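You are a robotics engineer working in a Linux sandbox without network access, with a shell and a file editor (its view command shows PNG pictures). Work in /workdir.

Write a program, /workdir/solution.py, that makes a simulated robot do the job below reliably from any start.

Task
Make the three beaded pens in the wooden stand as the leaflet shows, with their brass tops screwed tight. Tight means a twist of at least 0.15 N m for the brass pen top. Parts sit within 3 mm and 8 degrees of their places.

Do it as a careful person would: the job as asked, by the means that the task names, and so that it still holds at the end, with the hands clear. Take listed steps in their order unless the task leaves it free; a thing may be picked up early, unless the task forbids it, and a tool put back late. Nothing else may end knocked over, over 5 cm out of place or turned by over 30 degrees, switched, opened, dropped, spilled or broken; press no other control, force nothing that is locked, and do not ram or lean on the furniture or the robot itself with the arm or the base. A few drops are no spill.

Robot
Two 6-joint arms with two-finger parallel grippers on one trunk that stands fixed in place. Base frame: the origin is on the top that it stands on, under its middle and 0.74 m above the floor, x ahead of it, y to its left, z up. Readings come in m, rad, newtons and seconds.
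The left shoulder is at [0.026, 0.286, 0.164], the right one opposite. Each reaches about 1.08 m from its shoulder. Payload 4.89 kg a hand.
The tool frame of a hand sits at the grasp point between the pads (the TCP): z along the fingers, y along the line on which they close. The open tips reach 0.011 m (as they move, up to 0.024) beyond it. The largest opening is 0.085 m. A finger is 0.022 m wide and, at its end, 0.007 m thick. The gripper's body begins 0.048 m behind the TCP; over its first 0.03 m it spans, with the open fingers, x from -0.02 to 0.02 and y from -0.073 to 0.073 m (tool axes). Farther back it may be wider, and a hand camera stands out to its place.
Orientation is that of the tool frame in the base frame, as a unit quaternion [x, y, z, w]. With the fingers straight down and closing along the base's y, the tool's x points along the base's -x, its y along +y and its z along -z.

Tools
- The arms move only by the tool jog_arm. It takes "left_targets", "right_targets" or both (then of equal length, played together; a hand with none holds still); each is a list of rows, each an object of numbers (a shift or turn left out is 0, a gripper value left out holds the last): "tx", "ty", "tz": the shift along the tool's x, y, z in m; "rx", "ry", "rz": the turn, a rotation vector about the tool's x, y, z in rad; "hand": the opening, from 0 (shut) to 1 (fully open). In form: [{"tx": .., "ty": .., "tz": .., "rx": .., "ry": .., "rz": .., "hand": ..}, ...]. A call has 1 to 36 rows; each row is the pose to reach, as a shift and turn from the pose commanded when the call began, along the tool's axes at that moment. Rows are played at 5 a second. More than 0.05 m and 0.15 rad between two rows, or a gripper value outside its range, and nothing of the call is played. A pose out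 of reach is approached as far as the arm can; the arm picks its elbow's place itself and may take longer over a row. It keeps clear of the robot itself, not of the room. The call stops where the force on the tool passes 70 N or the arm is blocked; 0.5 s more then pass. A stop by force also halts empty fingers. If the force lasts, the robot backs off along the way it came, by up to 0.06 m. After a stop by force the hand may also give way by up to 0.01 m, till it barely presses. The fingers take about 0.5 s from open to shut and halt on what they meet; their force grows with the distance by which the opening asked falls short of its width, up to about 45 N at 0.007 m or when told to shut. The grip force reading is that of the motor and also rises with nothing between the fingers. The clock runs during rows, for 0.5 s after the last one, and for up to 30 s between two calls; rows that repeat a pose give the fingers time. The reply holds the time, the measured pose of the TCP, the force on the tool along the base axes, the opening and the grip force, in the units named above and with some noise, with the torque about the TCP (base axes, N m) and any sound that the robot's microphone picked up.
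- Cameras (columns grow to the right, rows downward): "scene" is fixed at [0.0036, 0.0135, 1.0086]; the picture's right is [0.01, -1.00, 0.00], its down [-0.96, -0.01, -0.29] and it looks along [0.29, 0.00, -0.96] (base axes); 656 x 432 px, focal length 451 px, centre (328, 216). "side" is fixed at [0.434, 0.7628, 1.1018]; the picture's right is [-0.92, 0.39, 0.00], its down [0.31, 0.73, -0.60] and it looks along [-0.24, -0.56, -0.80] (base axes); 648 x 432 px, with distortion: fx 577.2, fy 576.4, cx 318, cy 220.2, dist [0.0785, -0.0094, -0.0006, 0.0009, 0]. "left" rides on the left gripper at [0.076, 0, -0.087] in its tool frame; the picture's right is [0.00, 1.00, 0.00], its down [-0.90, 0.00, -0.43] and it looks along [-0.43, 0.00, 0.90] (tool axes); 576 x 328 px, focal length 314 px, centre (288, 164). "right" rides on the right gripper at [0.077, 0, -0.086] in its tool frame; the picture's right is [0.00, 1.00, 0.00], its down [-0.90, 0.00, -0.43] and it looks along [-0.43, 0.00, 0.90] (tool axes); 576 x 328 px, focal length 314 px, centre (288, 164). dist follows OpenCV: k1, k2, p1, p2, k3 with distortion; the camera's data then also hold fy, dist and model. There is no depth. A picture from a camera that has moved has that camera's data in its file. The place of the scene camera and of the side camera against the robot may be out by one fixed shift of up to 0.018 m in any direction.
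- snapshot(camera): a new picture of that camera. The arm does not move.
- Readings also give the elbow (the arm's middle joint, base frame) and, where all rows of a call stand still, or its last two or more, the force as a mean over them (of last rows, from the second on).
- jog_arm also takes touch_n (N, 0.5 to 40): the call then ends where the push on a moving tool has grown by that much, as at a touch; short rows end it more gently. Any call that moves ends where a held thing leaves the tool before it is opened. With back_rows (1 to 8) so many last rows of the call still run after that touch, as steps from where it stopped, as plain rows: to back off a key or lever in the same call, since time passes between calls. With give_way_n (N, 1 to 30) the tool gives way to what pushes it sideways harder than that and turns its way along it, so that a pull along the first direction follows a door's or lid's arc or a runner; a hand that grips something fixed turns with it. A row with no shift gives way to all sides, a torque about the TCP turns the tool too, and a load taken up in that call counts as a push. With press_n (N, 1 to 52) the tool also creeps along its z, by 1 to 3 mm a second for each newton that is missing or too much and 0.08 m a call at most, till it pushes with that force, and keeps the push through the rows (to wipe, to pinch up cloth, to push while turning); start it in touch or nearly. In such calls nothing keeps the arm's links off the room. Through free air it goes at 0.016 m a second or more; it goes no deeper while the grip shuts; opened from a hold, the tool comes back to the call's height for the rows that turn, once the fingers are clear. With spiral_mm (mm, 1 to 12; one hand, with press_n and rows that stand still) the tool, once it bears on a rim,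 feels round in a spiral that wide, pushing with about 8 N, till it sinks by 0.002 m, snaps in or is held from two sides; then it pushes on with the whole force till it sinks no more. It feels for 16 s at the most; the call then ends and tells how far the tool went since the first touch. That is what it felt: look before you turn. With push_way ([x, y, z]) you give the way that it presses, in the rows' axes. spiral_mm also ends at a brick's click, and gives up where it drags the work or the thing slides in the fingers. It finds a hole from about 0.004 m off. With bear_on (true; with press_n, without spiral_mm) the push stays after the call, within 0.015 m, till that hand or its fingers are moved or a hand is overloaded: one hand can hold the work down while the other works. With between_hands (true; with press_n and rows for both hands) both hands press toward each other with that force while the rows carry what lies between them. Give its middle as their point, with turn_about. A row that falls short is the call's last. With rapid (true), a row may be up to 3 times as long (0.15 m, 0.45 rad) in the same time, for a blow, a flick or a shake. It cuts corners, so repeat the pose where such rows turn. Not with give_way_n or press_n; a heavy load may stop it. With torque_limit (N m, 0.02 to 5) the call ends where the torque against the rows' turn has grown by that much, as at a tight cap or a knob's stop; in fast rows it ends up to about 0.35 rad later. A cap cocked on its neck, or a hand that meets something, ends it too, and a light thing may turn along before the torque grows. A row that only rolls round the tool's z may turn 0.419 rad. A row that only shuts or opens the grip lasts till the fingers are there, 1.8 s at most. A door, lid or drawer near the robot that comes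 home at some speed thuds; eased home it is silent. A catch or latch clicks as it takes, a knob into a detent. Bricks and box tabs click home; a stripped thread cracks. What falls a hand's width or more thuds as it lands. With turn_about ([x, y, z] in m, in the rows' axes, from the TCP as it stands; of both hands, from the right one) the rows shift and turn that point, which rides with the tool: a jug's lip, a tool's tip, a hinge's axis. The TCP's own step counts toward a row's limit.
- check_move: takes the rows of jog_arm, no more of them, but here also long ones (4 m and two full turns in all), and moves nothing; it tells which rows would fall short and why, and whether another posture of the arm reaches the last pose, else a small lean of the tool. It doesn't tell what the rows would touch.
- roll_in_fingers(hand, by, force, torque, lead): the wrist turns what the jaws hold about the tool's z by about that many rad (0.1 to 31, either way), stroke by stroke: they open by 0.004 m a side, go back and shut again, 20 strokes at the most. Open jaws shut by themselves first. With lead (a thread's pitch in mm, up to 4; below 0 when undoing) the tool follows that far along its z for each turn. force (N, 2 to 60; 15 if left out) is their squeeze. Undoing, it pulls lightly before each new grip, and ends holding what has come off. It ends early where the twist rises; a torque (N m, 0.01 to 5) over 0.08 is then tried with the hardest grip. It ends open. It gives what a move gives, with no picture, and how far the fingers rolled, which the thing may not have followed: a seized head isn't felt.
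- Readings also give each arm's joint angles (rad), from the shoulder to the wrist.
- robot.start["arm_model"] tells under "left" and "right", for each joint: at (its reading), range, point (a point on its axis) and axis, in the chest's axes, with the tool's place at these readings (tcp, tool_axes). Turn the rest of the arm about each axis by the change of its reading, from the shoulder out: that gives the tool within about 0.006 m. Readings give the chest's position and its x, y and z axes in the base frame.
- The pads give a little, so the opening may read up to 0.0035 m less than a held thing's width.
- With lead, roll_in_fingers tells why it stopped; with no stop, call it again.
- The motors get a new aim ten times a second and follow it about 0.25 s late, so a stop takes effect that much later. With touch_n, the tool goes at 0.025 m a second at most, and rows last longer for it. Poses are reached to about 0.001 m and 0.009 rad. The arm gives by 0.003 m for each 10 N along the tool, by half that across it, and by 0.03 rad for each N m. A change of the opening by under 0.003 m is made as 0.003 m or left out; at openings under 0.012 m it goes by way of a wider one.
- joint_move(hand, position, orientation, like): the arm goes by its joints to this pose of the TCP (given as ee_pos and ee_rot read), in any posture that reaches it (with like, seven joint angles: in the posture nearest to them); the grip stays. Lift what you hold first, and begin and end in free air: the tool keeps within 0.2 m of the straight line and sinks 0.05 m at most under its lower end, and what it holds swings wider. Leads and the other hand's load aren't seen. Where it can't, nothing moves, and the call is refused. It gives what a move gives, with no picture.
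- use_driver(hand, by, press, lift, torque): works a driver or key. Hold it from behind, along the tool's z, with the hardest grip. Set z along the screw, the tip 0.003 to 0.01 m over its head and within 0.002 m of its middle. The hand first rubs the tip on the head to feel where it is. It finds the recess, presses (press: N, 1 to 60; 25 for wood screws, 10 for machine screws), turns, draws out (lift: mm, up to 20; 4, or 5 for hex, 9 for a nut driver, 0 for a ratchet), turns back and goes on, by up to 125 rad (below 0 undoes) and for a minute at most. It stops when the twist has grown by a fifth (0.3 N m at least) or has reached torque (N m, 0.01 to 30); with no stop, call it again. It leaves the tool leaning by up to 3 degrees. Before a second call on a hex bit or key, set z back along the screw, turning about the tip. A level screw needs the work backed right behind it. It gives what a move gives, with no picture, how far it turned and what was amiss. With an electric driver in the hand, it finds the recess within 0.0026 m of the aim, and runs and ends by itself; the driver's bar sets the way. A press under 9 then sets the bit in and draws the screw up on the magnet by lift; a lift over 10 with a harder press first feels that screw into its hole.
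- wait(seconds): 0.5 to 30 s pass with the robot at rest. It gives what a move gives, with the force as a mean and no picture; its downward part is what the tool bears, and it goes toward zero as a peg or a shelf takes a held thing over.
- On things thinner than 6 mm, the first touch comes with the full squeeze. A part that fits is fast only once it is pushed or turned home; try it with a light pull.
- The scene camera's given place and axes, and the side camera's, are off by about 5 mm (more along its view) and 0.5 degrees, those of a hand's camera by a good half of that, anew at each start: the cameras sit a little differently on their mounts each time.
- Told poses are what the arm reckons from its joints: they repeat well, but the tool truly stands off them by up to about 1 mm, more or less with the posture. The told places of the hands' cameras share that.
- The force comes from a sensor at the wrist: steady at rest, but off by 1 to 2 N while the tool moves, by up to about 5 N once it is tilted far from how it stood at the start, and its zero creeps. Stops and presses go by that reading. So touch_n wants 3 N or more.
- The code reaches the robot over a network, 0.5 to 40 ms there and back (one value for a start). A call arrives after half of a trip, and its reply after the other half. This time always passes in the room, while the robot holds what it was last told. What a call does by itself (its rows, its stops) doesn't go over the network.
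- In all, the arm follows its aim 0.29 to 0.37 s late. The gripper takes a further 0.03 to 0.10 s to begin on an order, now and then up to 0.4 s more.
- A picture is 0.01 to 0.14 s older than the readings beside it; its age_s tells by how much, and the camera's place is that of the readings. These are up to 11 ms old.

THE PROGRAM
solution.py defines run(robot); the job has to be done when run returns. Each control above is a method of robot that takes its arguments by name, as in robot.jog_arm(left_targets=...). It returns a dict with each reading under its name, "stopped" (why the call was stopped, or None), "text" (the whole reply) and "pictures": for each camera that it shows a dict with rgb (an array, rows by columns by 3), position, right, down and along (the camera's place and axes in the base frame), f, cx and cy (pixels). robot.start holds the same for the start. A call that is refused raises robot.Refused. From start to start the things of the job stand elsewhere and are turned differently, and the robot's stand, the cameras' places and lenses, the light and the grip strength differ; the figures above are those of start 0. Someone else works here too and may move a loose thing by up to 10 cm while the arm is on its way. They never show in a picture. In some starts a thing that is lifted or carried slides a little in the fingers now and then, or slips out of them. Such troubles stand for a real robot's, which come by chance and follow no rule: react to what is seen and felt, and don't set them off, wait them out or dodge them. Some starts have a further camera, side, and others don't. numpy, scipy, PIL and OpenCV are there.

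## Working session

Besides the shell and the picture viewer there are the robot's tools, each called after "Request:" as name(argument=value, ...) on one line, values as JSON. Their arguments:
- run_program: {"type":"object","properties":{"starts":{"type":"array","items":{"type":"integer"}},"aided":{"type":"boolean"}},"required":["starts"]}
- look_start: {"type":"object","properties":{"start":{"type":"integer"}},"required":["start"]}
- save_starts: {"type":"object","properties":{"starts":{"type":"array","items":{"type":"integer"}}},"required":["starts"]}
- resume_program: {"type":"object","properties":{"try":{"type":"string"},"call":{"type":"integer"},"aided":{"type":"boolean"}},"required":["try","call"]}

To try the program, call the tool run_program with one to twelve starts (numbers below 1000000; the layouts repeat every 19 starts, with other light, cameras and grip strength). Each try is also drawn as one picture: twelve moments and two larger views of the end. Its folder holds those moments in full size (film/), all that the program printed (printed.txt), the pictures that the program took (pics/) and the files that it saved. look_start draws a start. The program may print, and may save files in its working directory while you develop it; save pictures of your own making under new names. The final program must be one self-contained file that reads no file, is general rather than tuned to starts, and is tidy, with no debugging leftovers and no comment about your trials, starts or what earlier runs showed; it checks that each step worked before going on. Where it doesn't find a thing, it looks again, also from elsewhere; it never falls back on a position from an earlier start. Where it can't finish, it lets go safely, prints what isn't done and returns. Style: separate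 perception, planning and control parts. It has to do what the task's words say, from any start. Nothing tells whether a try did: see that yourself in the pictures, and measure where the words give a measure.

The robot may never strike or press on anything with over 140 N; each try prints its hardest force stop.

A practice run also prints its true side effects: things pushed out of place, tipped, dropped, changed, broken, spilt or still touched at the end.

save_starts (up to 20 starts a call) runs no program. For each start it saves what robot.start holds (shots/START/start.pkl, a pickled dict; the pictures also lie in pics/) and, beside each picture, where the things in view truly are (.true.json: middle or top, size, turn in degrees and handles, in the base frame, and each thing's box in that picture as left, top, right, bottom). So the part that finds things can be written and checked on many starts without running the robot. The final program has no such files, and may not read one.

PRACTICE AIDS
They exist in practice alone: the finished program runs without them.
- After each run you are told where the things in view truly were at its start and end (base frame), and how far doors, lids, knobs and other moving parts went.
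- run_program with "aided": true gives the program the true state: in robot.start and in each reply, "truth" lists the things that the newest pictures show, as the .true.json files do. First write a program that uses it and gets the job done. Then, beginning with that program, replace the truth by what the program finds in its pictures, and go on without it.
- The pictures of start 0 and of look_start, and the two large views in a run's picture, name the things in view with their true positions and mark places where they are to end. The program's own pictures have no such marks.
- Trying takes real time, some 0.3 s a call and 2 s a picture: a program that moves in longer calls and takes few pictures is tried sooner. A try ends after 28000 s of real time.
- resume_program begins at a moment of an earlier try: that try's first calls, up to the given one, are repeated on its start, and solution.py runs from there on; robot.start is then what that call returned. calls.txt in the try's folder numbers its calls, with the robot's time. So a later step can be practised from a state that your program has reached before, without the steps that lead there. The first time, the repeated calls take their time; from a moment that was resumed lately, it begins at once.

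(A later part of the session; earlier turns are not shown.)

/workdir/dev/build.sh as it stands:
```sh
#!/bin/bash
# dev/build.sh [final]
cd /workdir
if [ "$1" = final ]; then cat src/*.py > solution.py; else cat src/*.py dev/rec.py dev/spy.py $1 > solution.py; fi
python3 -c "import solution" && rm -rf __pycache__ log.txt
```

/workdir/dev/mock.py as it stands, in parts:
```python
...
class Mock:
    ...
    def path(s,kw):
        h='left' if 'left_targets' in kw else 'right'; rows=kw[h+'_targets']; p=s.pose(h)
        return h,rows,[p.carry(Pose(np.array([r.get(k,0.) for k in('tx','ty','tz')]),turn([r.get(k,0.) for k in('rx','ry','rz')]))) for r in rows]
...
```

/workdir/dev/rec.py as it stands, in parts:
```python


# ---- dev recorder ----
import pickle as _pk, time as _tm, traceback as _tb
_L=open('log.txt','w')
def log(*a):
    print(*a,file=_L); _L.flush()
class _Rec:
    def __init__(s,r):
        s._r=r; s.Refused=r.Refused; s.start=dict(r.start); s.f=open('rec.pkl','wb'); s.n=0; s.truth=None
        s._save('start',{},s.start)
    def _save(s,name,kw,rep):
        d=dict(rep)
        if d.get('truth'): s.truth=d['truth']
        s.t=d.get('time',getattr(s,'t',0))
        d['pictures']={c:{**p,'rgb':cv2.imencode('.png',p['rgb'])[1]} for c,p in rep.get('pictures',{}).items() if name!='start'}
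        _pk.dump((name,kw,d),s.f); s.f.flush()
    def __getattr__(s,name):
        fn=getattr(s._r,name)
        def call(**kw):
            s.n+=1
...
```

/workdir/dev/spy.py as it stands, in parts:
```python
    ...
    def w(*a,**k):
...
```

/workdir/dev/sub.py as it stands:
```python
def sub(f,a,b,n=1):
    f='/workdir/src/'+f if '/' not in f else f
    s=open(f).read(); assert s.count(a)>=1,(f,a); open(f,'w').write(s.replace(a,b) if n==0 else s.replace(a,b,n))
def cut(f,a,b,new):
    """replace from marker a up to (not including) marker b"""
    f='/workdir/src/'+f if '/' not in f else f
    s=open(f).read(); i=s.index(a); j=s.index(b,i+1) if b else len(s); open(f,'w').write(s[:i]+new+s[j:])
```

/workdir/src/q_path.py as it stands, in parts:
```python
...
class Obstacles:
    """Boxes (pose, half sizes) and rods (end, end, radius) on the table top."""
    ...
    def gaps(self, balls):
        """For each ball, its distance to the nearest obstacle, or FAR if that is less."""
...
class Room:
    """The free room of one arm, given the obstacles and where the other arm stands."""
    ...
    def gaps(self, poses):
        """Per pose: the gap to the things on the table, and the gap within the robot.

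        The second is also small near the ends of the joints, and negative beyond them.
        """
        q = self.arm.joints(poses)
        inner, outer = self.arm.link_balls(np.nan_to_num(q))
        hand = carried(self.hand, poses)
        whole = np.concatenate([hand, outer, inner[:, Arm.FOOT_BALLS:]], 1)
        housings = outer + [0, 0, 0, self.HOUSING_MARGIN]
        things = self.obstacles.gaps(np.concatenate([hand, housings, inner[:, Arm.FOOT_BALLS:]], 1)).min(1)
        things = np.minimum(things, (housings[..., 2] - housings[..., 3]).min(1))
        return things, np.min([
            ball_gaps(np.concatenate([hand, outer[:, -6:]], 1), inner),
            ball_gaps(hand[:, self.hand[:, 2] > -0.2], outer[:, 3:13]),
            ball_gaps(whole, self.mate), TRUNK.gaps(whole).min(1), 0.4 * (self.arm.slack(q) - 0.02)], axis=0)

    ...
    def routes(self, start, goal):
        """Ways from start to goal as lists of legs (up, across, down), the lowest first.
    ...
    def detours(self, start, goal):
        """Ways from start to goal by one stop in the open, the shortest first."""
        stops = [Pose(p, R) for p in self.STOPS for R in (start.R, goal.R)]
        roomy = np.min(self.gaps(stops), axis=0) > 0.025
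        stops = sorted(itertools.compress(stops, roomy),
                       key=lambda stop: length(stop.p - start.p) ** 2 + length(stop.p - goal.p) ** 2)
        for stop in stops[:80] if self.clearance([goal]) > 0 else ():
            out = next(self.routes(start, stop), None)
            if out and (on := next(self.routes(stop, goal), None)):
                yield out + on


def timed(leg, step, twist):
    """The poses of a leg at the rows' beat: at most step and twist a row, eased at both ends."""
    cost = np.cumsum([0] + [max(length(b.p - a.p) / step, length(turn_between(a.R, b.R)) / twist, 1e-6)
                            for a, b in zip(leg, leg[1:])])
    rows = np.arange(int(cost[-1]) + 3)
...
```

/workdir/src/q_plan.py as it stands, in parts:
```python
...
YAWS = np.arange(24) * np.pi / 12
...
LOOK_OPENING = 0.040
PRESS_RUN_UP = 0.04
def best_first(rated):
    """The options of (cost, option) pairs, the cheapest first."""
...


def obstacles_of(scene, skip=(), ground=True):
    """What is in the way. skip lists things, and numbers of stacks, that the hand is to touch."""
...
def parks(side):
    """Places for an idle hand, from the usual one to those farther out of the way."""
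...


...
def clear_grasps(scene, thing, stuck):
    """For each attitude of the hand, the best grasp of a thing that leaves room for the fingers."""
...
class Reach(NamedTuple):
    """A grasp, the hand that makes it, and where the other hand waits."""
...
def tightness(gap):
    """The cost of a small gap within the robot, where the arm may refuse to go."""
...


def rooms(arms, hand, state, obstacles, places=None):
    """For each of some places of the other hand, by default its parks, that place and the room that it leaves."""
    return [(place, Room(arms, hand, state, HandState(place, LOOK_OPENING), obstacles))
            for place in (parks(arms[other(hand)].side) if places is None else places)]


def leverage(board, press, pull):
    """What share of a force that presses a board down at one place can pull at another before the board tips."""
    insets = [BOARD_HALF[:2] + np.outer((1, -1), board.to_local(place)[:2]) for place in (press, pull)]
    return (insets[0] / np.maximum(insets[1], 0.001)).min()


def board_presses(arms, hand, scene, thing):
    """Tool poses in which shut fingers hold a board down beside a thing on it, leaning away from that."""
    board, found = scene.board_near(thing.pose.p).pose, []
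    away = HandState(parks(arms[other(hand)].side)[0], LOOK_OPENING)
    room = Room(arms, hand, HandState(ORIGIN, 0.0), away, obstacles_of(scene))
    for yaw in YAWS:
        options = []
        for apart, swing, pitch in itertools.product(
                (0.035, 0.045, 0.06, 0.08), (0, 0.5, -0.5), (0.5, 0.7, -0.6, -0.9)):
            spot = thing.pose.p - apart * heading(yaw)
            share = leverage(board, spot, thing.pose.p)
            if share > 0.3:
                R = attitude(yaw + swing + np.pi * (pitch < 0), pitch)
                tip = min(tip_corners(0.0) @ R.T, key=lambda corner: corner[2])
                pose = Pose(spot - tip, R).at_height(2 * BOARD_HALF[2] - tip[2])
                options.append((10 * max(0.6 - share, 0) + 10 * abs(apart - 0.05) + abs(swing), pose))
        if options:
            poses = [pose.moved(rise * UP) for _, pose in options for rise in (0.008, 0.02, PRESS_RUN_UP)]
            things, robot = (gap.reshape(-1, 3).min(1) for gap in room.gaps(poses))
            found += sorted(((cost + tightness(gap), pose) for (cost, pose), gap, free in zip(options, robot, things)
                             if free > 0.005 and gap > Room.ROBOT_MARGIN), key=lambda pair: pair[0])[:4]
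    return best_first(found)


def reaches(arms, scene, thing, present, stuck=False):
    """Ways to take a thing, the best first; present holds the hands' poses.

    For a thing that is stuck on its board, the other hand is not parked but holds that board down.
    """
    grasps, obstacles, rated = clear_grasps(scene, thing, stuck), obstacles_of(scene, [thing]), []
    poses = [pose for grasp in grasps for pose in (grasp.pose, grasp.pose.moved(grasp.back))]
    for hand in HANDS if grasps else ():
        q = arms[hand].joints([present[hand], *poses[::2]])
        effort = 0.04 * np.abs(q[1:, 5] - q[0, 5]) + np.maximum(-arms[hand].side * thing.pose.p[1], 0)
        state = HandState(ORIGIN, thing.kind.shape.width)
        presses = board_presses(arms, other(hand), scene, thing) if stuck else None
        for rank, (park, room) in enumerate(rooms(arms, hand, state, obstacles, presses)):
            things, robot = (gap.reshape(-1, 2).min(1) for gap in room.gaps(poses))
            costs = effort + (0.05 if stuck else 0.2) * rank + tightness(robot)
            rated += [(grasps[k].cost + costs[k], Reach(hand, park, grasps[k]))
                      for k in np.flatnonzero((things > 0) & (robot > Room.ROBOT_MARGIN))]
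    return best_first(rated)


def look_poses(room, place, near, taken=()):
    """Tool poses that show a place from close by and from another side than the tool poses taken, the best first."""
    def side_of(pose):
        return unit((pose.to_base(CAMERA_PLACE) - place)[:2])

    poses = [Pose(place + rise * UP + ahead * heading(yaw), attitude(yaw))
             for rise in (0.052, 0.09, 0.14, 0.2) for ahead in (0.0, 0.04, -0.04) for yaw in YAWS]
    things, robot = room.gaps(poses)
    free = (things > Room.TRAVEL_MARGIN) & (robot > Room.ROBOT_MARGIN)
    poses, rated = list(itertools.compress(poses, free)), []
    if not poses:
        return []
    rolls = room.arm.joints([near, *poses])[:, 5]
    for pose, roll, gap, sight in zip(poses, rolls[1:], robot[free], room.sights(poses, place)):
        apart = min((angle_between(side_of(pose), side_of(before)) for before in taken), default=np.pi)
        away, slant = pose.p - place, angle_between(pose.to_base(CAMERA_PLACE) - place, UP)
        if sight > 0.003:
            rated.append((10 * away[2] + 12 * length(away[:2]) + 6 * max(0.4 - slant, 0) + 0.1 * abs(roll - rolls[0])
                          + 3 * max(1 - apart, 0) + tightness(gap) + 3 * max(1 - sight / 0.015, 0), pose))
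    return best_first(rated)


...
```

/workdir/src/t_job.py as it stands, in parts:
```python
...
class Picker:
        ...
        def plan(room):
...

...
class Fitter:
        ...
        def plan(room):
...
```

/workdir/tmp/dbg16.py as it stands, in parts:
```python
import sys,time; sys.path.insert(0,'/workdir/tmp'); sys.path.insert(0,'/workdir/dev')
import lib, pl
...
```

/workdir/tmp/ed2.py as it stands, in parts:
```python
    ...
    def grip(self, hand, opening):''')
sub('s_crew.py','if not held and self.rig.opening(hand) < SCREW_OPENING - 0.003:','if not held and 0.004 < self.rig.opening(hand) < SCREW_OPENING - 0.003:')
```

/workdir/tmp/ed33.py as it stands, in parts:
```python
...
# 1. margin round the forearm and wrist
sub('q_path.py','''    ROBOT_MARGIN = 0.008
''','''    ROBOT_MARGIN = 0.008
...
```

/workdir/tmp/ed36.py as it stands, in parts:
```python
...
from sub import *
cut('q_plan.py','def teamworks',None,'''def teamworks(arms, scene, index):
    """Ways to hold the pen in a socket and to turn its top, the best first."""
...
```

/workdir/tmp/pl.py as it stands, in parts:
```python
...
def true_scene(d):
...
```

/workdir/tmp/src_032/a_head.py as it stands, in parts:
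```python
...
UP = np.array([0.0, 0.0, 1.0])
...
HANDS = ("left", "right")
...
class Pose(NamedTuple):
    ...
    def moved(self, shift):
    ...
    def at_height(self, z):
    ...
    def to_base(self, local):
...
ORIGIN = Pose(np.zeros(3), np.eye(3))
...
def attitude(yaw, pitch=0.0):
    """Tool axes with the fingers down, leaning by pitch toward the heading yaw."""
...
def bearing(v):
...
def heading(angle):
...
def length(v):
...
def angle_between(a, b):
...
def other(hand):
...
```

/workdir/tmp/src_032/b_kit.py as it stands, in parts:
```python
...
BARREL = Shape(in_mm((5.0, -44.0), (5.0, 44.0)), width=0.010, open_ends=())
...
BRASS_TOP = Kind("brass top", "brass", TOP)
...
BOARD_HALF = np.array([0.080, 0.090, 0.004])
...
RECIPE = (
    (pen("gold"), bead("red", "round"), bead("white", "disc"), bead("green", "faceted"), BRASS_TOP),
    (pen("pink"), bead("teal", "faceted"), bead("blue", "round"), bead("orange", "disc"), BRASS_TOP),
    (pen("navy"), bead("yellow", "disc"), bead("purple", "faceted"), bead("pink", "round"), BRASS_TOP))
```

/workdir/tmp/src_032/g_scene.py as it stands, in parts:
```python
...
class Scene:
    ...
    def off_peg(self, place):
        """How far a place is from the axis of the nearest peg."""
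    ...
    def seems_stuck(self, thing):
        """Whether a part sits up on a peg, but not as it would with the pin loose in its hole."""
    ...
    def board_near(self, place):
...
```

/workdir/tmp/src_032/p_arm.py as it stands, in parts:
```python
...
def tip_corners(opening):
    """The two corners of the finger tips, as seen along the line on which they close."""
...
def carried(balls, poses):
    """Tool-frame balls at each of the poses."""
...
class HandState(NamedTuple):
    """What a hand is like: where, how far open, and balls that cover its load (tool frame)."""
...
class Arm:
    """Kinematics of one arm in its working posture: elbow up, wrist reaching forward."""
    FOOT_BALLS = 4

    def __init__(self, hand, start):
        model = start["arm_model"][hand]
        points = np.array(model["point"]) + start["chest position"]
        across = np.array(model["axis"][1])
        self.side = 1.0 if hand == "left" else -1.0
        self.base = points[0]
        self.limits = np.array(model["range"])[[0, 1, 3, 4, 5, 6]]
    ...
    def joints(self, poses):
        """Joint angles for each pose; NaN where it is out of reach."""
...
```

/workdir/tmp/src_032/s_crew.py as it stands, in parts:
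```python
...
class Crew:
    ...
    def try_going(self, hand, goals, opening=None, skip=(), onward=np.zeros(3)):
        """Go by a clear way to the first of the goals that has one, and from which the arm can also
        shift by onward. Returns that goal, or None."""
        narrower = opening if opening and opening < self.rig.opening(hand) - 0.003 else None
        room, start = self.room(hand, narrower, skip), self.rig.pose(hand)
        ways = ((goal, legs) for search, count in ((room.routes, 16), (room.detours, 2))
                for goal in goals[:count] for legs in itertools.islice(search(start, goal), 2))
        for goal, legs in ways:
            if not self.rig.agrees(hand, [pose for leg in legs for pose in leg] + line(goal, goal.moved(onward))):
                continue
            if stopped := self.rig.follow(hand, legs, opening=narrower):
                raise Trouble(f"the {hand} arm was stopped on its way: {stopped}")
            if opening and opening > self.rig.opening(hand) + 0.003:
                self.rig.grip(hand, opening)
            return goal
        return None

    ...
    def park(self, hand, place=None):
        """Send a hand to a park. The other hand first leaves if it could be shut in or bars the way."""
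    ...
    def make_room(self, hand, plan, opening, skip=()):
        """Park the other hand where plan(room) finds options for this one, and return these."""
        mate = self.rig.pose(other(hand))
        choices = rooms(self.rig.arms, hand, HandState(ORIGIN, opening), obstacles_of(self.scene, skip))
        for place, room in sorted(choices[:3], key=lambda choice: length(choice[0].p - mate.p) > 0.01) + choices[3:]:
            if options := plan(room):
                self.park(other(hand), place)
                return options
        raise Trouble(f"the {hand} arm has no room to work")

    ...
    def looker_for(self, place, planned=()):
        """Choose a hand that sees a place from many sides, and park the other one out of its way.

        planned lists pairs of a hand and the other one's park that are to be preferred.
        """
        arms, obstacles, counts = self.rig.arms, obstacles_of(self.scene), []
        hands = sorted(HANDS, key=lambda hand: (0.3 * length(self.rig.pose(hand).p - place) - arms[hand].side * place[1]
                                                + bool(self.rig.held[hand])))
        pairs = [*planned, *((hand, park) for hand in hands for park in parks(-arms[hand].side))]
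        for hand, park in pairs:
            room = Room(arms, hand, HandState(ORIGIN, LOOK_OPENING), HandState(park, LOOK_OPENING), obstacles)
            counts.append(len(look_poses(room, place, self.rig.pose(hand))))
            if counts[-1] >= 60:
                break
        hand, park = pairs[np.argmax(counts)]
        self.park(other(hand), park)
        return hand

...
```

```bash
cd /workdir; cat > tmp/ed37.py <<'EOF'
import sys; sys.path.insert(0,'/workdir/dev')
from sub import *
sub('q_path.py','''        housings = outer + [0, 0, 0, self.HOUSING_MARGIN]
        things = self.obstacles.gaps(np.concatenate([hand, housings, inner[:, Arm.FOOT_BALLS:]], 1)).min(1)
''','''        housings = outer[:, -Arm.WRIST_BALLS:] + [0, 0, 0, self.HOUSING_MARGIN]
        things = self.obstacles.gaps(np.concatenate([whole, housings], 1)).min(1)
''')
sub('p_arm.py','FOOT_BALLS = 4','FOOT_BALLS, WRIST_BALLS = 4, 10')
cut('q_plan.py','def board_presses','def reaches','''def board_presses(arms, hand, scene, thing):
    """Tool poses in which shut fingers hold a board down beside a thing on it, leaning away from that."""
    board, found = scene.board_near(thing.pose.p).pose, []
    away = HandState(parks(arms[other(hand)].side)[0], LOOK_OPENING)
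    room = Room(arms, hand, HandState(ORIGIN, 0.0), away, obstacles_of(scene))
    puller = Obstacles(rods=[(thing.pose.p + 0.12 * UP, thing.pose.p + 0.3 * UP, 0.06)])
    for yaw in YAWS:
        options = []
        for apart, swing, pitch in itertools.product(
                (0.04, 0.05, 0.065, 0.08, 0.1), (0, 0.5, -0.5), (0.35, 0.5, 0.7, -0.45, -0.7, -0.9)):
            spot = thing.pose.p - apart * heading(yaw)
            share = leverage(board, spot, thing.pose.p)
            if share > 0.3:
                R = attitude(yaw + swing + np.pi * (pitch < 0), pitch)
                tip = min(tip_corners(0.0) @ R.T, key=lambda corner: corner[2])
                pose = Pose(spot - tip, R).at_height(2 * BOARD_HALF[2] - tip[2])
                options.append((10 * max(0.6 - share, 0) + 10 * abs(apart - 0.05) + abs(swing), pose))
        if options:
            costs, poses = zip(*options)
            passed = [pose.moved(rise * UP) for pose in poses for rise in (0.008, 0.02, PRESS_RUN_UP)]
            things, robot = (gap.reshape(-1, 3).min(1) for gap in room.gaps(passed))
            costs += tightness(robot) + tightness(puller.gaps(carried(room.hand, poses)).min(1))
            usable = (things > 0.005) & (robot > Room.ROBOT_MARGIN)
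            found += [(costs[k], poses[k]) for k in np.argsort(costs) if usable[k]][:4]
    return best_first(found)


''')
sub('q_plan.py','costs, poses = zip(*options)','poses = [pose for _, pose in options]')
sub('q_plan.py','costs += tightness(robot) + tightness(puller.gaps(carried(room.hand, poses)).min(1))','''crowding = tightness(robot) + tightness(puller.gaps(carried(room.hand, poses)).min(1))
            costs = crowding + [cost for cost, _ in options]''')
EOF
python3 tmp/ed37.py; cat > tmp/dbg11.py <<'EOF'
import sys,time; sys.path.insert(0,'/workdir/tmp'); sys.path.insert(0,'/workdir/dev')
import lib, pl
from lib import *
for k,only in ((11,BRASS_TOP),(7,BRASS_TOP),(6,None),(11,None)):
  d=pl.D[k]; d['k']=k; w=pl.true_scene(d); arms={h:Arm(h,d['start']) for h in HANDS}
  if only: w.loose=[t for t in w.loose if t.kind is BRASS_TOP]; w.stacks=[list(p[:4]) for p in RECIPE]
  else: w.loose=[t for t in w.loose if t.kind.shape is not BARREL]; w.stacks=[list(p[:1]) for p in RECIPE]
  for th in [t for t in w.loose if w.seems_stuck(t) and (only or t.kind is not BRASS_TOP)]:
    present={h:parks(arms[h].side)[0] for h in HANDS}
    t0=time.time(); ways=reaches(arms,w,th,present,True); print(k,th.kind.name,(1000*th.pose.p).round(),'off %.1f'%(1000*w.off_peg(th.pose.p)),len(ways),'%.0fs'%(time.time()-t0))
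    seen=[]
    for way in ways:
        if any(way.park is s for s in seen): continue
        seen.append(way.park); h=way.hand
        room=Room(arms,h,HandState(ORIGIN,LOOK_OPENING),HandState(way.park,0.),obstacles_of(w,[th]))
        g=way.grasp; goal=g.pose.moved(g.back)
        r=next(room.routes(present[h],goal),None)
        tip=min(way.park.to_base(tip_corners(0.)),key=lambda c:c[2])
        print('  ',h,'press',(way.park.p*1000).round(),'yaw %.0f'%np.degrees(bearing(-way.park.R[:,0])),'pitch %.0f'%np.degrees(angle_between(way.park.R[:,2],-UP)),'lev %.2f'%leverage(w.board_near(th.pose.p).pose,tip,th.pose.p),'gcost %.1f'%g.cost,'n',sum(x.park is way.park for x in ways),'gaps',(1000*room.gaps([g.pose,goal])[1]).round(),'route',r and [int(1000*room.gaps(l)[1].min()) for l in r])
        if len(seen)>5: break
EOF
OMP_NUM_THREADS=1 python3 tmp/dbg11.py
```

```text
11 brass top [ 307. -284.   21.] off 3.7 576 4s
   left press [ 361. -377.   34.] yaw 120 pitch 40 lev 0.41 gcost 0.8 n 57 gaps [41. 27.] route [27]
   left press [ 336. -370.   32.] yaw -46 pitch 52 lev 0.47 gcost 0.9 n 45 gaps [30. 28.] route [28]
   left press [ 333. -366.   34.] yaw 134 pitch 40 lev 0.47 gcost 0.9 n 51 gaps [26. 34.] route [34]
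   left press [ 358. -372.   35.] yaw 120 pitch 29 lev 0.41 gcost 1.2 n 46 gaps [35. 36.] route [35]
   left press [ 310. -370.   34.] yaw 119 pitch 40 lev 0.45 gcost 1.3 n 42 gaps [32. 30.] route [29]
   left press [ 361. -377.   34.] yaw -60 pitch 40 lev 0.41 gcost 1.2 n 46 gaps [36. 29.] route [28]
7 brass top [ 305. -300.   21.] off 1.8 530 5s
   right press [ 361. -210.   34.] yaw -149 pitch 40 lev 0.42 gcost 0.8 n 53 gaps [35. 48.] route [47]
   right press [ 339. -195.   32.] yaw 46 pitch 52 lev 0.35 gcost 0.8 n 54 gaps [35. 44.] route [43]
   right press [ 336. -198.   34.] yaw -134 pitch 40 lev 0.35 gcost 0.8 n 53 gaps [35. 48.] route [47]
   right press [ 356. -212.   35.] yaw -120 pitch 29 lev 0.42 gcost 1.0 n 46 gaps [35. 36.] route [33]
   right press [ 331. -202.   35.] yaw -105 pitch 29 lev 0.35 gcost 0.9 n 45 gaps [35. 36.] route [35]
   right press [ 357. -212.   35.] yaw -149 pitch 29 lev 0.42 gcost 1.0 n 45 gaps [33. 37.] route [33]
6 red round bead [344. 288.  21.] off 4.1 544 6s
   left press [395. 200.  35.] yaw 120 pitch 29 lev 0.40 gcost 0.8 n 55 gaps [35. 36.] route [35]
   left press [400. 198.  34.] yaw -31 pitch 40 lev 0.40 gcost 0.8 n 54 gaps [36. 32.] route [30]
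   left press [396. 200.  35.] yaw 149 pitch 29 lev 0.40 gcost 0.8 n 54 gaps [30. 32.] route [32]
   right press [284. 195.  32.] yaw -149 pitch 52 lev 0.34 gcost 0.7 n 59 gaps [44. 44.] route [43]
   left press [319. 190.  35.] yaw 104 pitch 29 lev 0.34 gcost 0.7 n 54 gaps [27. 33.] route [33]
   right press [288. 198.  34.] yaw 31 pitch 40 lev 0.34 gcost 0.7 n 57 gaps [41. 47.] route [46]
11 blue round bead [298. 239.  21.] off 3.2 1636 4s
   left press [374. 163.  34.] yaw 135 pitch 40 lev 0.46 gcost 0.6 n 65 gaps [51. 57.] route [57]
   left press [376. 166.  34.] yaw 164 pitch 40 lev 0.46 gcost 0.6 n 64 gaps [45. 52.] route [51]
   left press [332. 134.  32.] yaw -46 pitch 52 lev 0.35 gcost 0.6 n 65 gaps [51. 54.] route [54]
   left press [329. 137.  34.] yaw 134 pitch 40 lev 0.35 gcost 0.6 n 64 gaps [49. 58.] route [58]
   left press [374. 195.  34.] yaw 150 pitch 40 lev 0.48 gcost 0.8 n 62 gaps [32. 39.] route [33]
   left press [374. 163.  34.] yaw -45 pitch 40 lev 0.46 gcost 0.8 n 55 gaps [36. 33.] route [19]
```

```bash
cd /workdir; grep -h VARIANT runs/03[12]_start*/log.txt; python3 - <<'EOF'
import sys; sys.path.insert(0,'/workdir/dev')
from sub import *
sub('q_plan.py','10 * max(0.6 - share, 0) + 10 * abs(apart - 0.05) + abs(swing)','25 * max(0.65 - share, 0) + abs(swing)')
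EOF
OMP_NUM_THREADS=1 python3 tmp/dbg11.py
```

```text
VARIANT F blue round bead pitch 0.00
VARIANT S red round bead pitch 0.25
VARIANT S blue round bead pitch 0.00
VARIANT S blue round bead pitch 0.00
VARIANT S blue round bead pitch 0.25
VARIANT T red round bead pitch 0.25
VARIANT T red round bead pitch 0.25
VARIANT T red round bead pitch 0.25
VARIANT T blue round bead pitch 0.00
VARIANT F red round bead pitch 0.25
VARIANT F red round bead pitch 0.00
VARIANT F red round bead pitch 0.00
VARIANT pitch 0.00 tip 9.8 lever 0.49
VARIANT pitch 0.00 tip 9.8 lever 0.71
VARIANT pitch 0.00 tip 9.8 lever 0.48
VARIANT pitch 0.00 tip 9.8 lever 0.73
VARIANT pitch 0.00 tip 9.8 lever 0.57
VARIANT pitch 0.00 tip 9.8 lever 0.55
VARIANT pitch 0.00 tip 9.8 lever 0.71
11 brass top [ 307. -284.   21.] off 3.7 581 5s
   left press [ 336. -370.   32.] yaw -46 pitch 52 lev 0.47 gcost 0.9 n 45 gaps [30. 28.] route [28]
   left press [ 361. -377.   34.] yaw 120 pitch 40 lev 0.41 gcost 0.8 n 57 gaps [41. 27.] route [27]
   left press [ 333. -366.   34.] yaw 134 pitch 40 lev 0.47 gcost 0.9 n 51 gaps [26. 34.] route [34]
   left press [ 358. -372.   35.] yaw 120 pitch 29 lev 0.41 gcost 1.2 n 46 gaps [35. 36.] route [35]
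   left press [ 310. -370.   34.] yaw 119 pitch 40 lev 0.45 gcost 1.3 n 42 gaps [32. 30.] route [29]
   left press [ 361. -377.   34.] yaw -60 pitch 40 lev 0.41 gcost 1.2 n 46 gaps [36. 29.] route [28]
7 brass top [ 305. -300.   21.] off 1.8 514 6s
   right press [ 361. -210.   34.] yaw -149 pitch 40 lev 0.42 gcost 0.8 n 53 gaps [35. 48.] route [47]
   right press [ 339. -195.   32.] yaw 46 pitch 52 lev 0.35 gcost 0.8 n 54 gaps [35. 44.] route [43]
   right press [ 336. -198.   34.] yaw -134 pitch 40 lev 0.35 gcost 0.8 n 53 gaps [35. 48.] route [47]
   right press [ 356. -212.   35.] yaw -120 pitch 29 lev 0.42 gcost 1.0 n 46 gaps [35. 36.] route [33]
   right press [ 331. -202.   35.] yaw -105 pitch 29 lev 0.35 gcost 0.9 n 45 gaps [35. 36.] route [35]
   right press [ 357. -212.   35.] yaw -149 pitch 29 lev 0.42 gcost 1.0 n 45 gaps [33. 37.] route [33]
6 red round bead [344. 288.  21.] off 4.1 482 8s
   left press [395. 200.  35.] yaw 120 pitch 29 lev 0.40 gcost 0.8 n 55 gaps [35. 36.] route [35]
   left press [400. 198.  34.] yaw -31 pitch 40 lev 0.40 gcost 0.8 n 54 gaps [36. 32.] route [30]
   left press [396. 200.  35.] yaw 149 pitch 29 lev 0.40 gcost 0.8 n 54 gaps [30. 32.] route [32]
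   left press [319. 190.  35.] yaw 104 pitch 29 lev 0.34 gcost 0.7 n 54 gaps [27. 33.] route [33]
   right press [284. 195.  32.] yaw -149 pitch 52 lev 0.34 gcost 0.7 n 59 gaps [44. 44.] route [43]
   right press [288. 198.  34.] yaw 31 pitch 40 lev 0.34 gcost 0.7 n 57 gaps [41. 47.] route [46]
11 blue round bead [298. 239.  21.] off 3.2 1574 5s
   left press [374. 163.  34.] yaw 135 pitch 40 lev 0.46 gcost 0.6 n 65 gaps [51. 57.] route [57]
   left press [376. 166.  34.] yaw 164 pitch 40 lev 0.46 gcost 0.6 n 64 gaps [45. 52.] route [51]
   left press [374. 195.  34.] yaw 150 pitch 40 lev 0.48 gcost 0.8 n 62 gaps [32. 39.] route [33]
   left press [332. 134.  32.] yaw -46 pitch 52 lev 0.35 gcost 0.6 n 65 gaps [51. 54.] route [54]
   left press [329. 137.  34.] yaw 134 pitch 40 lev 0.35 gcost 0.6 n 64 gaps [49. 58.] route [58]
   left press [374. 163.  34.] yaw -45 pitch 40 lev 0.46 gcost 0.8 n 55 gaps [36. 33.] route [19]
```

```bash
cd /workdir; python3 - <<'EOF'
import sys; sys.path.insert(0,'/workdir/dev')
from sub import *
sub('q_plan.py','(thing.pose.p + 0.12 * UP, thing.pose.p + 0.3 * UP, 0.06)','(thing.pose.p + 0.12 * UP, thing.pose.p + 0.3 * UP, 0.04)')
sub('q_plan.py','25 * max(0.65 - share, 0)','40 * max(0.65 - share, 0)')
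sub('q_plan.py','(0.05 if stuck else 0.2) * rank','(0.08 if stuck else 0.2) * rank')
EOF
OMP_NUM_THREADS=1 python3 tmp/dbg11.py
```

```text
11 brass top [ 307. -284.   21.] off 3.7 313 4s
   left press [ 361. -377.   34.] yaw 120 pitch 40 lev 0.41 gcost 0.8 n 57 gaps [41. 27.] route [27]
   left press [ 336. -370.   32.] yaw -46 pitch 52 lev 0.47 gcost 0.9 n 45 gaps [30. 28.] route [28]
   left press [ 358. -372.   35.] yaw 120 pitch 29 lev 0.41 gcost 1.2 n 46 gaps [35. 36.] route [35]
   left press [ 364. -305.   32.] yaw -44 pitch 52 lev 0.61 gcost 0.8 n 11 gaps [ 5. 13.] route [9, 11]
   left press [ 331. -373.   32.] yaw -75 pitch 52 lev 0.47 gcost 1.6 n 40 gaps [29. 22.] route [20, 20]
   left press [ 292. -354.   34.] yaw 104 pitch 40 lev 0.53 gcost 1.3 n 19 gaps [16. 14.] route [14]
7 brass top [ 305. -300.   21.] off 1.8 386 5s
   right press [ 361. -210.   34.] yaw -149 pitch 40 lev 0.42 gcost 0.8 n 53 gaps [35. 48.] route [47]
   right press [ 356. -212.   35.] yaw -120 pitch 29 lev 0.42 gcost 1.0 n 46 gaps [35. 36.] route [33]
   right press [ 336. -198.   34.] yaw -134 pitch 40 lev 0.35 gcost 0.8 n 53 gaps [35. 48.] route [47]
   right press [ 331. -202.   35.] yaw -105 pitch 29 lev 0.35 gcost 0.9 n 45 gaps [35. 36.] route [35]
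   right press [ 339. -195.   32.] yaw 46 pitch 52 lev 0.35 gcost 0.8 n 54 gaps [35. 44.] route [43]
   right press [ 306. -198.   35.] yaw -119 pitch 29 lev 0.33 gcost 0.8 n 43 gaps [33. 37.] route [37]
6 red round bead [344. 288.  21.] off 4.1 332 6s
   left press [395. 200.  35.] yaw 120 pitch 29 lev 0.40 gcost 0.8 n 55 gaps [35. 36.] route [35]
   left press [396. 200.  35.] yaw 149 pitch 29 lev 0.40 gcost 0.8 n 54 gaps [30. 32.] route [32]
   left press [319. 190.  35.] yaw 104 pitch 29 lev 0.34 gcost 0.7 n 54 gaps [27. 33.] route [33]
   left press [319. 193.  35.] yaw 75 pitch 20 lev 0.34 gcost 0.9 n 23 gaps [18. 20.] route [20]
   left press [345. 206.  35.] yaw 119 pitch 29 lev 0.45 gcost 0.7 n 17 gaps [11. 15.] route [15]
   left press [324. 209.  35.] yaw 104 pitch 29 lev 0.48 gcost 0.9 n 17 gaps [11. 15.] route [15]
11 blue round bead [298. 239.  21.] off 3.2 1308 4s
   left press [374. 163.  34.] yaw 135 pitch 40 lev 0.46 gcost 0.6 n 65 gaps [51. 57.] route [57]
   left press [374. 195.  34.] yaw 150 pitch 40 lev 0.48 gcost 0.8 n 62 gaps [32. 39.] route [33]
   left press [368. 220.  34.] yaw 165 pitch 40 lev 0.52 gcost 1.0 n 36 gaps [19. 28.] route [27]
   left press [374. 163.  34.] yaw -45 pitch 40 lev 0.46 gcost 0.8 n 55 gaps [36. 33.] route [19]
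   left press [329. 137.  34.] yaw 134 pitch 40 lev 0.35 gcost 0.6 n 64 gaps [49. 58.] route [58]
   left press [384. 236.  34.] yaw 151 pitch 40 lev 0.39 gcost 0.8 n 59 gaps [32. 40.] route [32]
```

```bash
cd /workdir; cat > tmp/ed38.py <<'EOF'
import sys; sys.path.insert(0,'/workdir/dev')
from sub import *
cut('q_plan.py','def rooms(','def leverage','''def room_beside(arms, hand, state, obstacles, place):
    """The room of a hand while the other one waits at a place."""
    return Room(arms, hand, state, HandState(place, LOOK_OPENING), obstacles)


''')
cut('q_plan.py','def board_presses','def look_poses','''def board_presses(arms, hand, scene, thing):
    """Tool poses in which shut fingers hold a board down beside a thing on it, leaning away, as (cost, pose)."""
    board, found = scene.board_near(thing.pose.p).pose, []
    room = room_beside(arms, hand, HandState(ORIGIN, 0.0), obstacles_of(scene), parks(-arms[hand].side)[0])
    puller = Obstacles(rods=[(thing.pose.p + 0.12 * UP, thing.pose.p + 0.3 * UP, 0.045)])
    for yaw in YAWS:
        costs, poses = [], []
        for apart, swing, pitch in itertools.product(
                (0.04, 0.05, 0.065, 0.08, 0.1), (0, 0.5, -0.5), (0.35, 0.5, 0.7, -0.45, -0.7, -0.9)):
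            spot = thing.pose.p - apart * heading(yaw)
            share = leverage(board, spot, thing.pose.p)
            if share > 0.3:
                R = attitude(yaw + swing + np.pi * (pitch < 0), pitch)
                tip = min(tip_corners(0.0) @ R.T, key=lambda corner: corner[2])
                poses.append(Pose(spot - tip, R).at_height(2 * BOARD_HALF[2] - tip[2]))
                costs.append(18 * max(0.65 - share, 0) + 0.5 * abs(swing))
        if poses:
            passed = [pose.moved(rise * UP) for pose in poses for rise in (0.008, 0.02, PRESS_RUN_UP)]
            things, robot = (gap.reshape(-1, 3).min(1) for gap in room.gaps(passed))
            costs = tightness(robot) + costs
            order = np.argsort(costs + tightness(puller.gaps(carried(room.hand, poses)).min(1)))
            found += [(costs[k], poses[k]) for k in order if things[k] > 0.005 and robot[k] > Room.ROBOT_MARGIN][:5]
    return found


def reaches(arms, scene, thing, present, stuck=False):
    """Ways to take a thing, the best first; present holds the hands' poses.

    For a thing that is stuck on its board, the other hand is not parked but holds that board down.
    """
    grasps, obstacles, rated = clear_grasps(scene, thing, stuck), obstacles_of(scene, [thing]), []
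    poses = [pose for grasp in grasps for pose in (grasp.pose, grasp.pose.moved(grasp.back))]
    for hand in HANDS if grasps else ():
        q = arms[hand].joints([present[hand], *poses[::2]])
        effort = 0.04 * np.abs(q[1:, 5] - q[0, 5]) + np.maximum(-arms[hand].side * thing.pose.p[1], 0)
        waits = [(0.2 * rank, park) for rank, park in enumerate(parks(-arms[hand].side))]
        for bother, park in board_presses(arms, other(hand), scene, thing) if stuck else waits:
            room = room_beside(arms, hand, HandState(ORIGIN, thing.kind.shape.width), obstacles, park)
            things, robot = (gap.reshape(-1, 2).min(1) for gap in room.gaps(poses))
            costs = effort + bother + tightness(robot)
            rated += [(grasps[k].cost + costs[k], Reach(hand, park, grasps[k]))
                      for k in np.flatnonzero((things > 0) & (robot > Room.ROBOT_MARGIN))]
    return best_first(rated)


''')
sub('s_crew.py','''        mate = self.rig.pose(other(hand))
        choices = rooms(self.rig.arms, hand, HandState(ORIGIN, opening), obstacles_of(self.scene, skip))
        for place, room in sorted(choices[:3], key=lambda choice: length(choice[0].p - mate.p) > 0.01) + choices[3:]:
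            if options := plan(room):
''','''        mate, places = self.rig.pose(other(hand)), parks(-self.rig.arms[hand].side)
        obstacles = obstacles_of(self.scene, skip)
        for place in sorted(places[:3], key=lambda place: length(place.p - mate.p) > 0.01) + places[3:]:
            if options := plan(room_beside(self.rig.arms, hand, HandState(ORIGIN, opening), obstacles, place)):
''')
sub('s_crew.py','room = Room(arms, hand, HandState(ORIGIN, LOOK_OPENING), HandState(park, LOOK_OPENING), obstacles)','room = room_beside(arms, hand, HandState(ORIGIN, LOOK_OPENING), obstacles, park)')
EOF
python3 tmp/ed38.py; grep -n "rooms(" src/*.py; OMP_NUM_THREADS=1 python3 tmp/dbg11.py
```

```text
11 brass top [ 307. -284.   21.] off 3.7 726 5s
   left press [ 364. -305.   32.] yaw -44 pitch 52 lev 0.61 gcost 0.8 n 11 gaps [ 5. 13.] route [9, 11]
   left press [ 336. -370.   32.] yaw -46 pitch 52 lev 0.47 gcost 0.9 n 45 gaps [30. 28.] route [28]
   left press [ 357. -313.   34.] yaw 150 pitch 40 lev 0.65 gcost 0.8 n 17 gaps [ 5. 15.] route [15]
   left press [ 333. -366.   34.] yaw 134 pitch 40 lev 0.47 gcost 0.9 n 51 gaps [26. 34.] route [34]
   left press [ 361. -377.   34.] yaw 120 pitch 40 lev 0.41 gcost 0.8 n 57 gaps [41. 27.] route [27]
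   left press [ 310. -370.   34.] yaw 119 pitch 40 lev 0.45 gcost 1.3 n 42 gaps [32. 30.] route [29]
7 brass top [ 305. -300.   21.] off 1.8 552 6s
   right press [ 358. -252.   34.] yaw -164 pitch 40 lev 0.63 gcost 1.2 n 25 gaps [16. 21.] route [17, 20]
   right press [ 355. -271.   34.] yaw -150 pitch 40 lev 0.65 gcost 0.9 n 10 gaps [ 5. 15.] route [15]
   right press [ 345. -260.   34.] yaw -135 pitch 40 lev 0.71 gcost 1.0 n 8 gaps [ 5. 15.] route [15]
   right press [ 356. -212.   35.] yaw -120 pitch 29 lev 0.42 gcost 1.0 n 46 gaps [35. 36.] route [33]
   right press [ 361. -210.   34.] yaw -149 pitch 40 lev 0.42 gcost 0.8 n 53 gaps [35. 48.] route [47]
   right press [ 357. -212.   35.] yaw -149 pitch 29 lev 0.42 gcost 1.0 n 45 gaps [33. 37.] route [33]
6 red round bead [344. 288.  21.] off 4.1 574 8s
   left press [395. 200.  35.] yaw 120 pitch 29 lev 0.40 gcost 0.8 n 55 gaps [35. 36.] route [35]
   left press [400. 198.  34.] yaw -31 pitch 40 lev 0.40 gcost 0.8 n 54 gaps [36. 32.] route [30]
   left press [396. 200.  35.] yaw 149 pitch 29 lev 0.40 gcost 0.8 n 54 gaps [30. 32.] route [32]
   left press [384. 248.  34.] yaw 135 pitch 40 lev 0.58 gcost 1.0 n 15 gaps [ 5. 15.] route [15]
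   left press [375. 241.  34.] yaw 149 pitch 40 lev 0.70 gcost 1.6 n 6 gaps [ 2. 10.] route [8, 10]
   right press [284. 195.  32.] yaw -149 pitch 52 lev 0.34 gcost 0.7 n 59 gaps [44. 44.] route [43]
11 blue round bead [298. 239.  21.] off 3.2 1801 6s
   left press [374. 163.  34.] yaw 135 pitch 40 lev 0.46 gcost 0.6 n 65 gaps [51. 57.] route [57]
   left press [368. 220.  34.] yaw 165 pitch 40 lev 0.52 gcost 1.0 n 36 gaps [19. 28.] route [27]
   left press [376. 166.  34.] yaw 164 pitch 40 lev 0.46 gcost 0.6 n 64 gaps [45. 52.] route [51]
   left press [374. 195.  34.] yaw 150 pitch 40 lev 0.48 gcost 0.8 n 62 gaps [32. 39.] route [33]
   right press [375. 239.  32.] yaw -0 pitch 52 lev 0.51 gcost 0.8 n 46 gaps [24. 25.] route None
   left press [374. 163.  34.] yaw -45 pitch 40 lev 0.46 gcost 0.8 n 55 gaps [36. 33.] route [19]
```

```bash
cd /workdir; python3 - <<'EOF'
import sys; sys.path.insert(0,'/workdir/dev')
from sub import *
sub('q_plan.py','''            room = room_beside(arms, hand, HandState(ORIGIN, thing.kind.shape.width), obstacles, park)
''','''            room = room_beside(arms, hand, state, obstacles, park)
''')
sub('q_plan.py','''        waits = [(0.2 * rank''','''        state = HandState(ORIGIN, LOOK_OPENING if stuck else thing.kind.shape.width)
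        waits = [(0.2 * rank''')
sub('q_plan.py','HandState(ORIGIN, LOOK_OPENING if stuck else thing.kind.shape.width)','HandState(ORIGIN, grasps[0].opening if stuck else thing.kind.shape.width)')
sub('/workdir/tmp/dbg11.py','HandState(ORIGIN,LOOK_OPENING)','HandState(ORIGIN,way.grasp.opening)')
EOF
dev/build.sh; OMP_NUM_THREADS=1 python3 tmp/dbg11.py | grep -A3 -v "^ " | cut -c1-140 & OMP_NUM_THREADS=1 python3 dev/mock.py 16 11; wait; OMP_NUM_THREADS=1 python3 dev/mock.py 6 0 &  OMP_NUM_THREADS=1 python3 dev/mock.py 7 4; wait
```

```text
11 brass top [ 307. -284.   21.] off 3.7 714 7s
   left press [ 336. -370.   32.] yaw -46 pitch 52 lev 0.47 gcost 0.9 n 45 gaps [30. 28.] route [28]
   left press [ 364. -305.   32.] yaw -44 pitch 52 lev 0.61 gcost 0.8 n 9 gaps [10. 14.] route [9, 11]
   left press [ 333. -366.   34.] yaw 134 pitch 40 lev 0.47 gcost 0.9 n 51 gaps [26. 34.] route [34]
--
7 brass top [ 305. -300.   21.] off 1.8 549 7s
   right press [ 358. -252.   34.] yaw -164 pitch 40 lev 0.63 gcost 1.2 n 23 gaps [20. 21.] route [20, 20]
   right press [ 356. -212.   35.] yaw -120 pitch 29 lev 0.42 gcost 1.0 n 46 gaps [35. 36.] route [33]
   right press [ 361. -210.   34.] yaw -149 pitch 40 lev 0.42 gcost 0.8 n 53 gaps [35. 48.] route [47]
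--
6 red round bead [344. 288.  21.] off 4.1 556 7s
   left press [395. 200.  35.] yaw 120 pitch 29 lev 0.40 gcost 0.8 n 55 gaps [35. 36.] route [35]
   left press [400. 198.  34.] yaw -31 pitch 40 lev 0.40 gcost 0.8 n 54 gaps [36. 33.] route [30]
   left press [396. 200.  35.] yaw 149 pitch 29 lev 0.40 gcost 0.8 n 54 gaps [29. 32.] route [32]
--
11 blue round bead [298. 239.  21.] off 3.2 1718 6s
   left press [374. 163.  34.] yaw 135 pitch 40 lev 0.46 gcost 0.6 n 65 gaps [51. 57.] route [57]
   left press [376. 166.  34.] yaw 164 pitch 40 lev 0.46 gcost 0.6 n 64 gaps [45. 52.] route [51]
   left press [374. 195.  34.] yaw 150 pitch 40 lev 0.48 gcost 0.8 n 62 gaps [32. 39.] route [35]
Gave up: the fingers missed the gold pen.
Not done: tighten the top of the gold pen; tighten the top of the pink pen; tighten the top of the navy pen; straighten the gold pen; straighten the pink pen; straighten the navy pen; check the beads of the gold pen; check the beads of the pink pen; check the beads of the navy pen.
16 calls 1037 pics 252 t 1371 no 14 cpu 81 D+ D D+ D+ D D [the left arm has no clear way@391] D+ D+ D+ [the brass top was not found@456] D+ [the fingers missed the gold pen@499] [the fingers missed the gold pen@537] D+ [the fingers missed the gold pen@617] D+ [the fingers missed the gold pen@697] D+ [the fingers missed the gold pen@781] D+ [the fingers missed the gold pen@869] D+ [the fingers missed the gold pen@953] D+ [the fingers missed the gold pen@1033]
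11 calls 640 pics 136 t 868 no 0 cpu 68 P sd5 D+ P sd0 s5.8 s5.8 s5.8
7 calls 612 pics 134 t 788 no 6 cpu 66 P sd0 s5.8 s5.0 s5.8
6 calls 601 pics 134 t 778 no 0 cpu 73 P sd5 s5.8 s5.8 s5.8
4 calls 617 pics 136 t 824 no 4 cpu 56 D+ sd156 D+ D++ s5.8 s5.8 s5.8
0 calls 584 pics 132 t 766 no 2 cpu 57 s5.8 s1.3 D+ s5.8 D+
```

```bash
cd /workdir; python3 - <<'EOF'
import sys; sys.path.insert(0,'/workdir/dev')
from sub import *
sub('q_path.py','''                yield out + on
''','''                yield out + on

    def ways(self, start, goals):
        """Ways from start to the first few of some goals, as (goal, legs): the direct ones, then detours."""
        return ((goal, legs) for search, count in ((self.routes, 16), (self.detours, 2))
                for goal in goals[:count] for legs in itertools.islice(search(start, goal), 2))
''')
sub('s_crew.py','''        room, start = self.room(hand, narrower, skip), self.rig.pose(hand)
        ways = ((goal, legs) for search, count in ((room.routes, 16), (room.detours, 2))
                for goal in goals[:count] for legs in itertools.islice(search(start, goal), 2))
        for goal, legs in ways:
''','''        for goal, legs in self.room(hand, narrower, skip).ways(self.rig.pose(hand), goals):
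''')
sub('s_crew.py','''            counts.append(len(look_poses(room, place, self.rig.pose(hand))))
''','''            poses = look_poses(room, place, self.rig.pose(hand))
            counts.append(len(poses) if any(room.ways(parks(arms[hand].side)[0], poses)) else 0)
''')
EOF
dev/build.sh; OMP_NUM_THREADS=1 python3 dev/mock.py 16 3 1:1 & OMP_NUM_THREADS=1 python3 dev/mock.py 5 12 16:1; wait
```

```text
5 calls 622 pics 136 t 882 no 0 cpu 64 D+ D+ D+ D+ D+ D+ sd4 D+ s5.8 s5.8 s5.8
16 calls 594 pics 132 t 828 no 2 cpu 72 D+ D+ D D D D D D+ D+ D+ D D D+ D+ D+ D+ s5.8 s5.8 robot7@550 s5.8 robot7@551
12 calls 600 pics 132 t 820 no 10 cpu 56 D+ D+ D+ s4.7 s5.8 s5.8
3 calls 634 pics 140 t 822 no 10 cpu 60 D+ D+ D+ sd91 sd10 s5.5 s5.8 D++ s5.2
1:1 calls 574 pics 132 t 752 no 4 cpu 64 D++ s5.8 s5.8 s5.8
Gave up: the fingers missed the gold pen.
Not done: tighten the top of the gold pen; tighten the top of the pink pen; tighten the top of the navy pen; straighten the gold pen; straighten the pink pen; straighten the navy pen; check the beads of the gold pen; check the beads of the pink pen; check the beads of the navy pen.
16:1 calls 1016 pics 252 t 1311 no 14 cpu 94 D+ D+ D D D D D D+ D+ D D D+ D D [the right arm has no clear way@410] [the brass top was not found@437] D+ [the fingers missed the gold pen@478] [the fingers missed the gold pen@516] D+ [the fingers missed the gold pen@596] D+ [the fingers missed the gold pen@676] D+ [the fingers missed the gold pen@760] D+ [the fingers missed the gold pen@848] D+ [the fingers missed the gold pen@932] D+ [the fingers missed the gold pen@1012]
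```

```bash
cd /workdir; cp -r src tmp/src_033; dev/build.sh; tail -c 300 solution.py
```

```text
ll_off',lambda r,*a:'CAME' if r else 'STILL STUCK')
_spy(Scene,'seems_stuck',lambda r,s,t:'%s %s mouth off %.1f z %.1f tilt %.0f'%(r,t.kind.name,1000*s.off_peg(t.pose.to_base(-t.kind.shape.half*UP)),1000*t.pose.p[2],np.degrees(t.tilt)) if t.kind.shape is not BARREL and s.on_peg(t.pose.p) else None)
```

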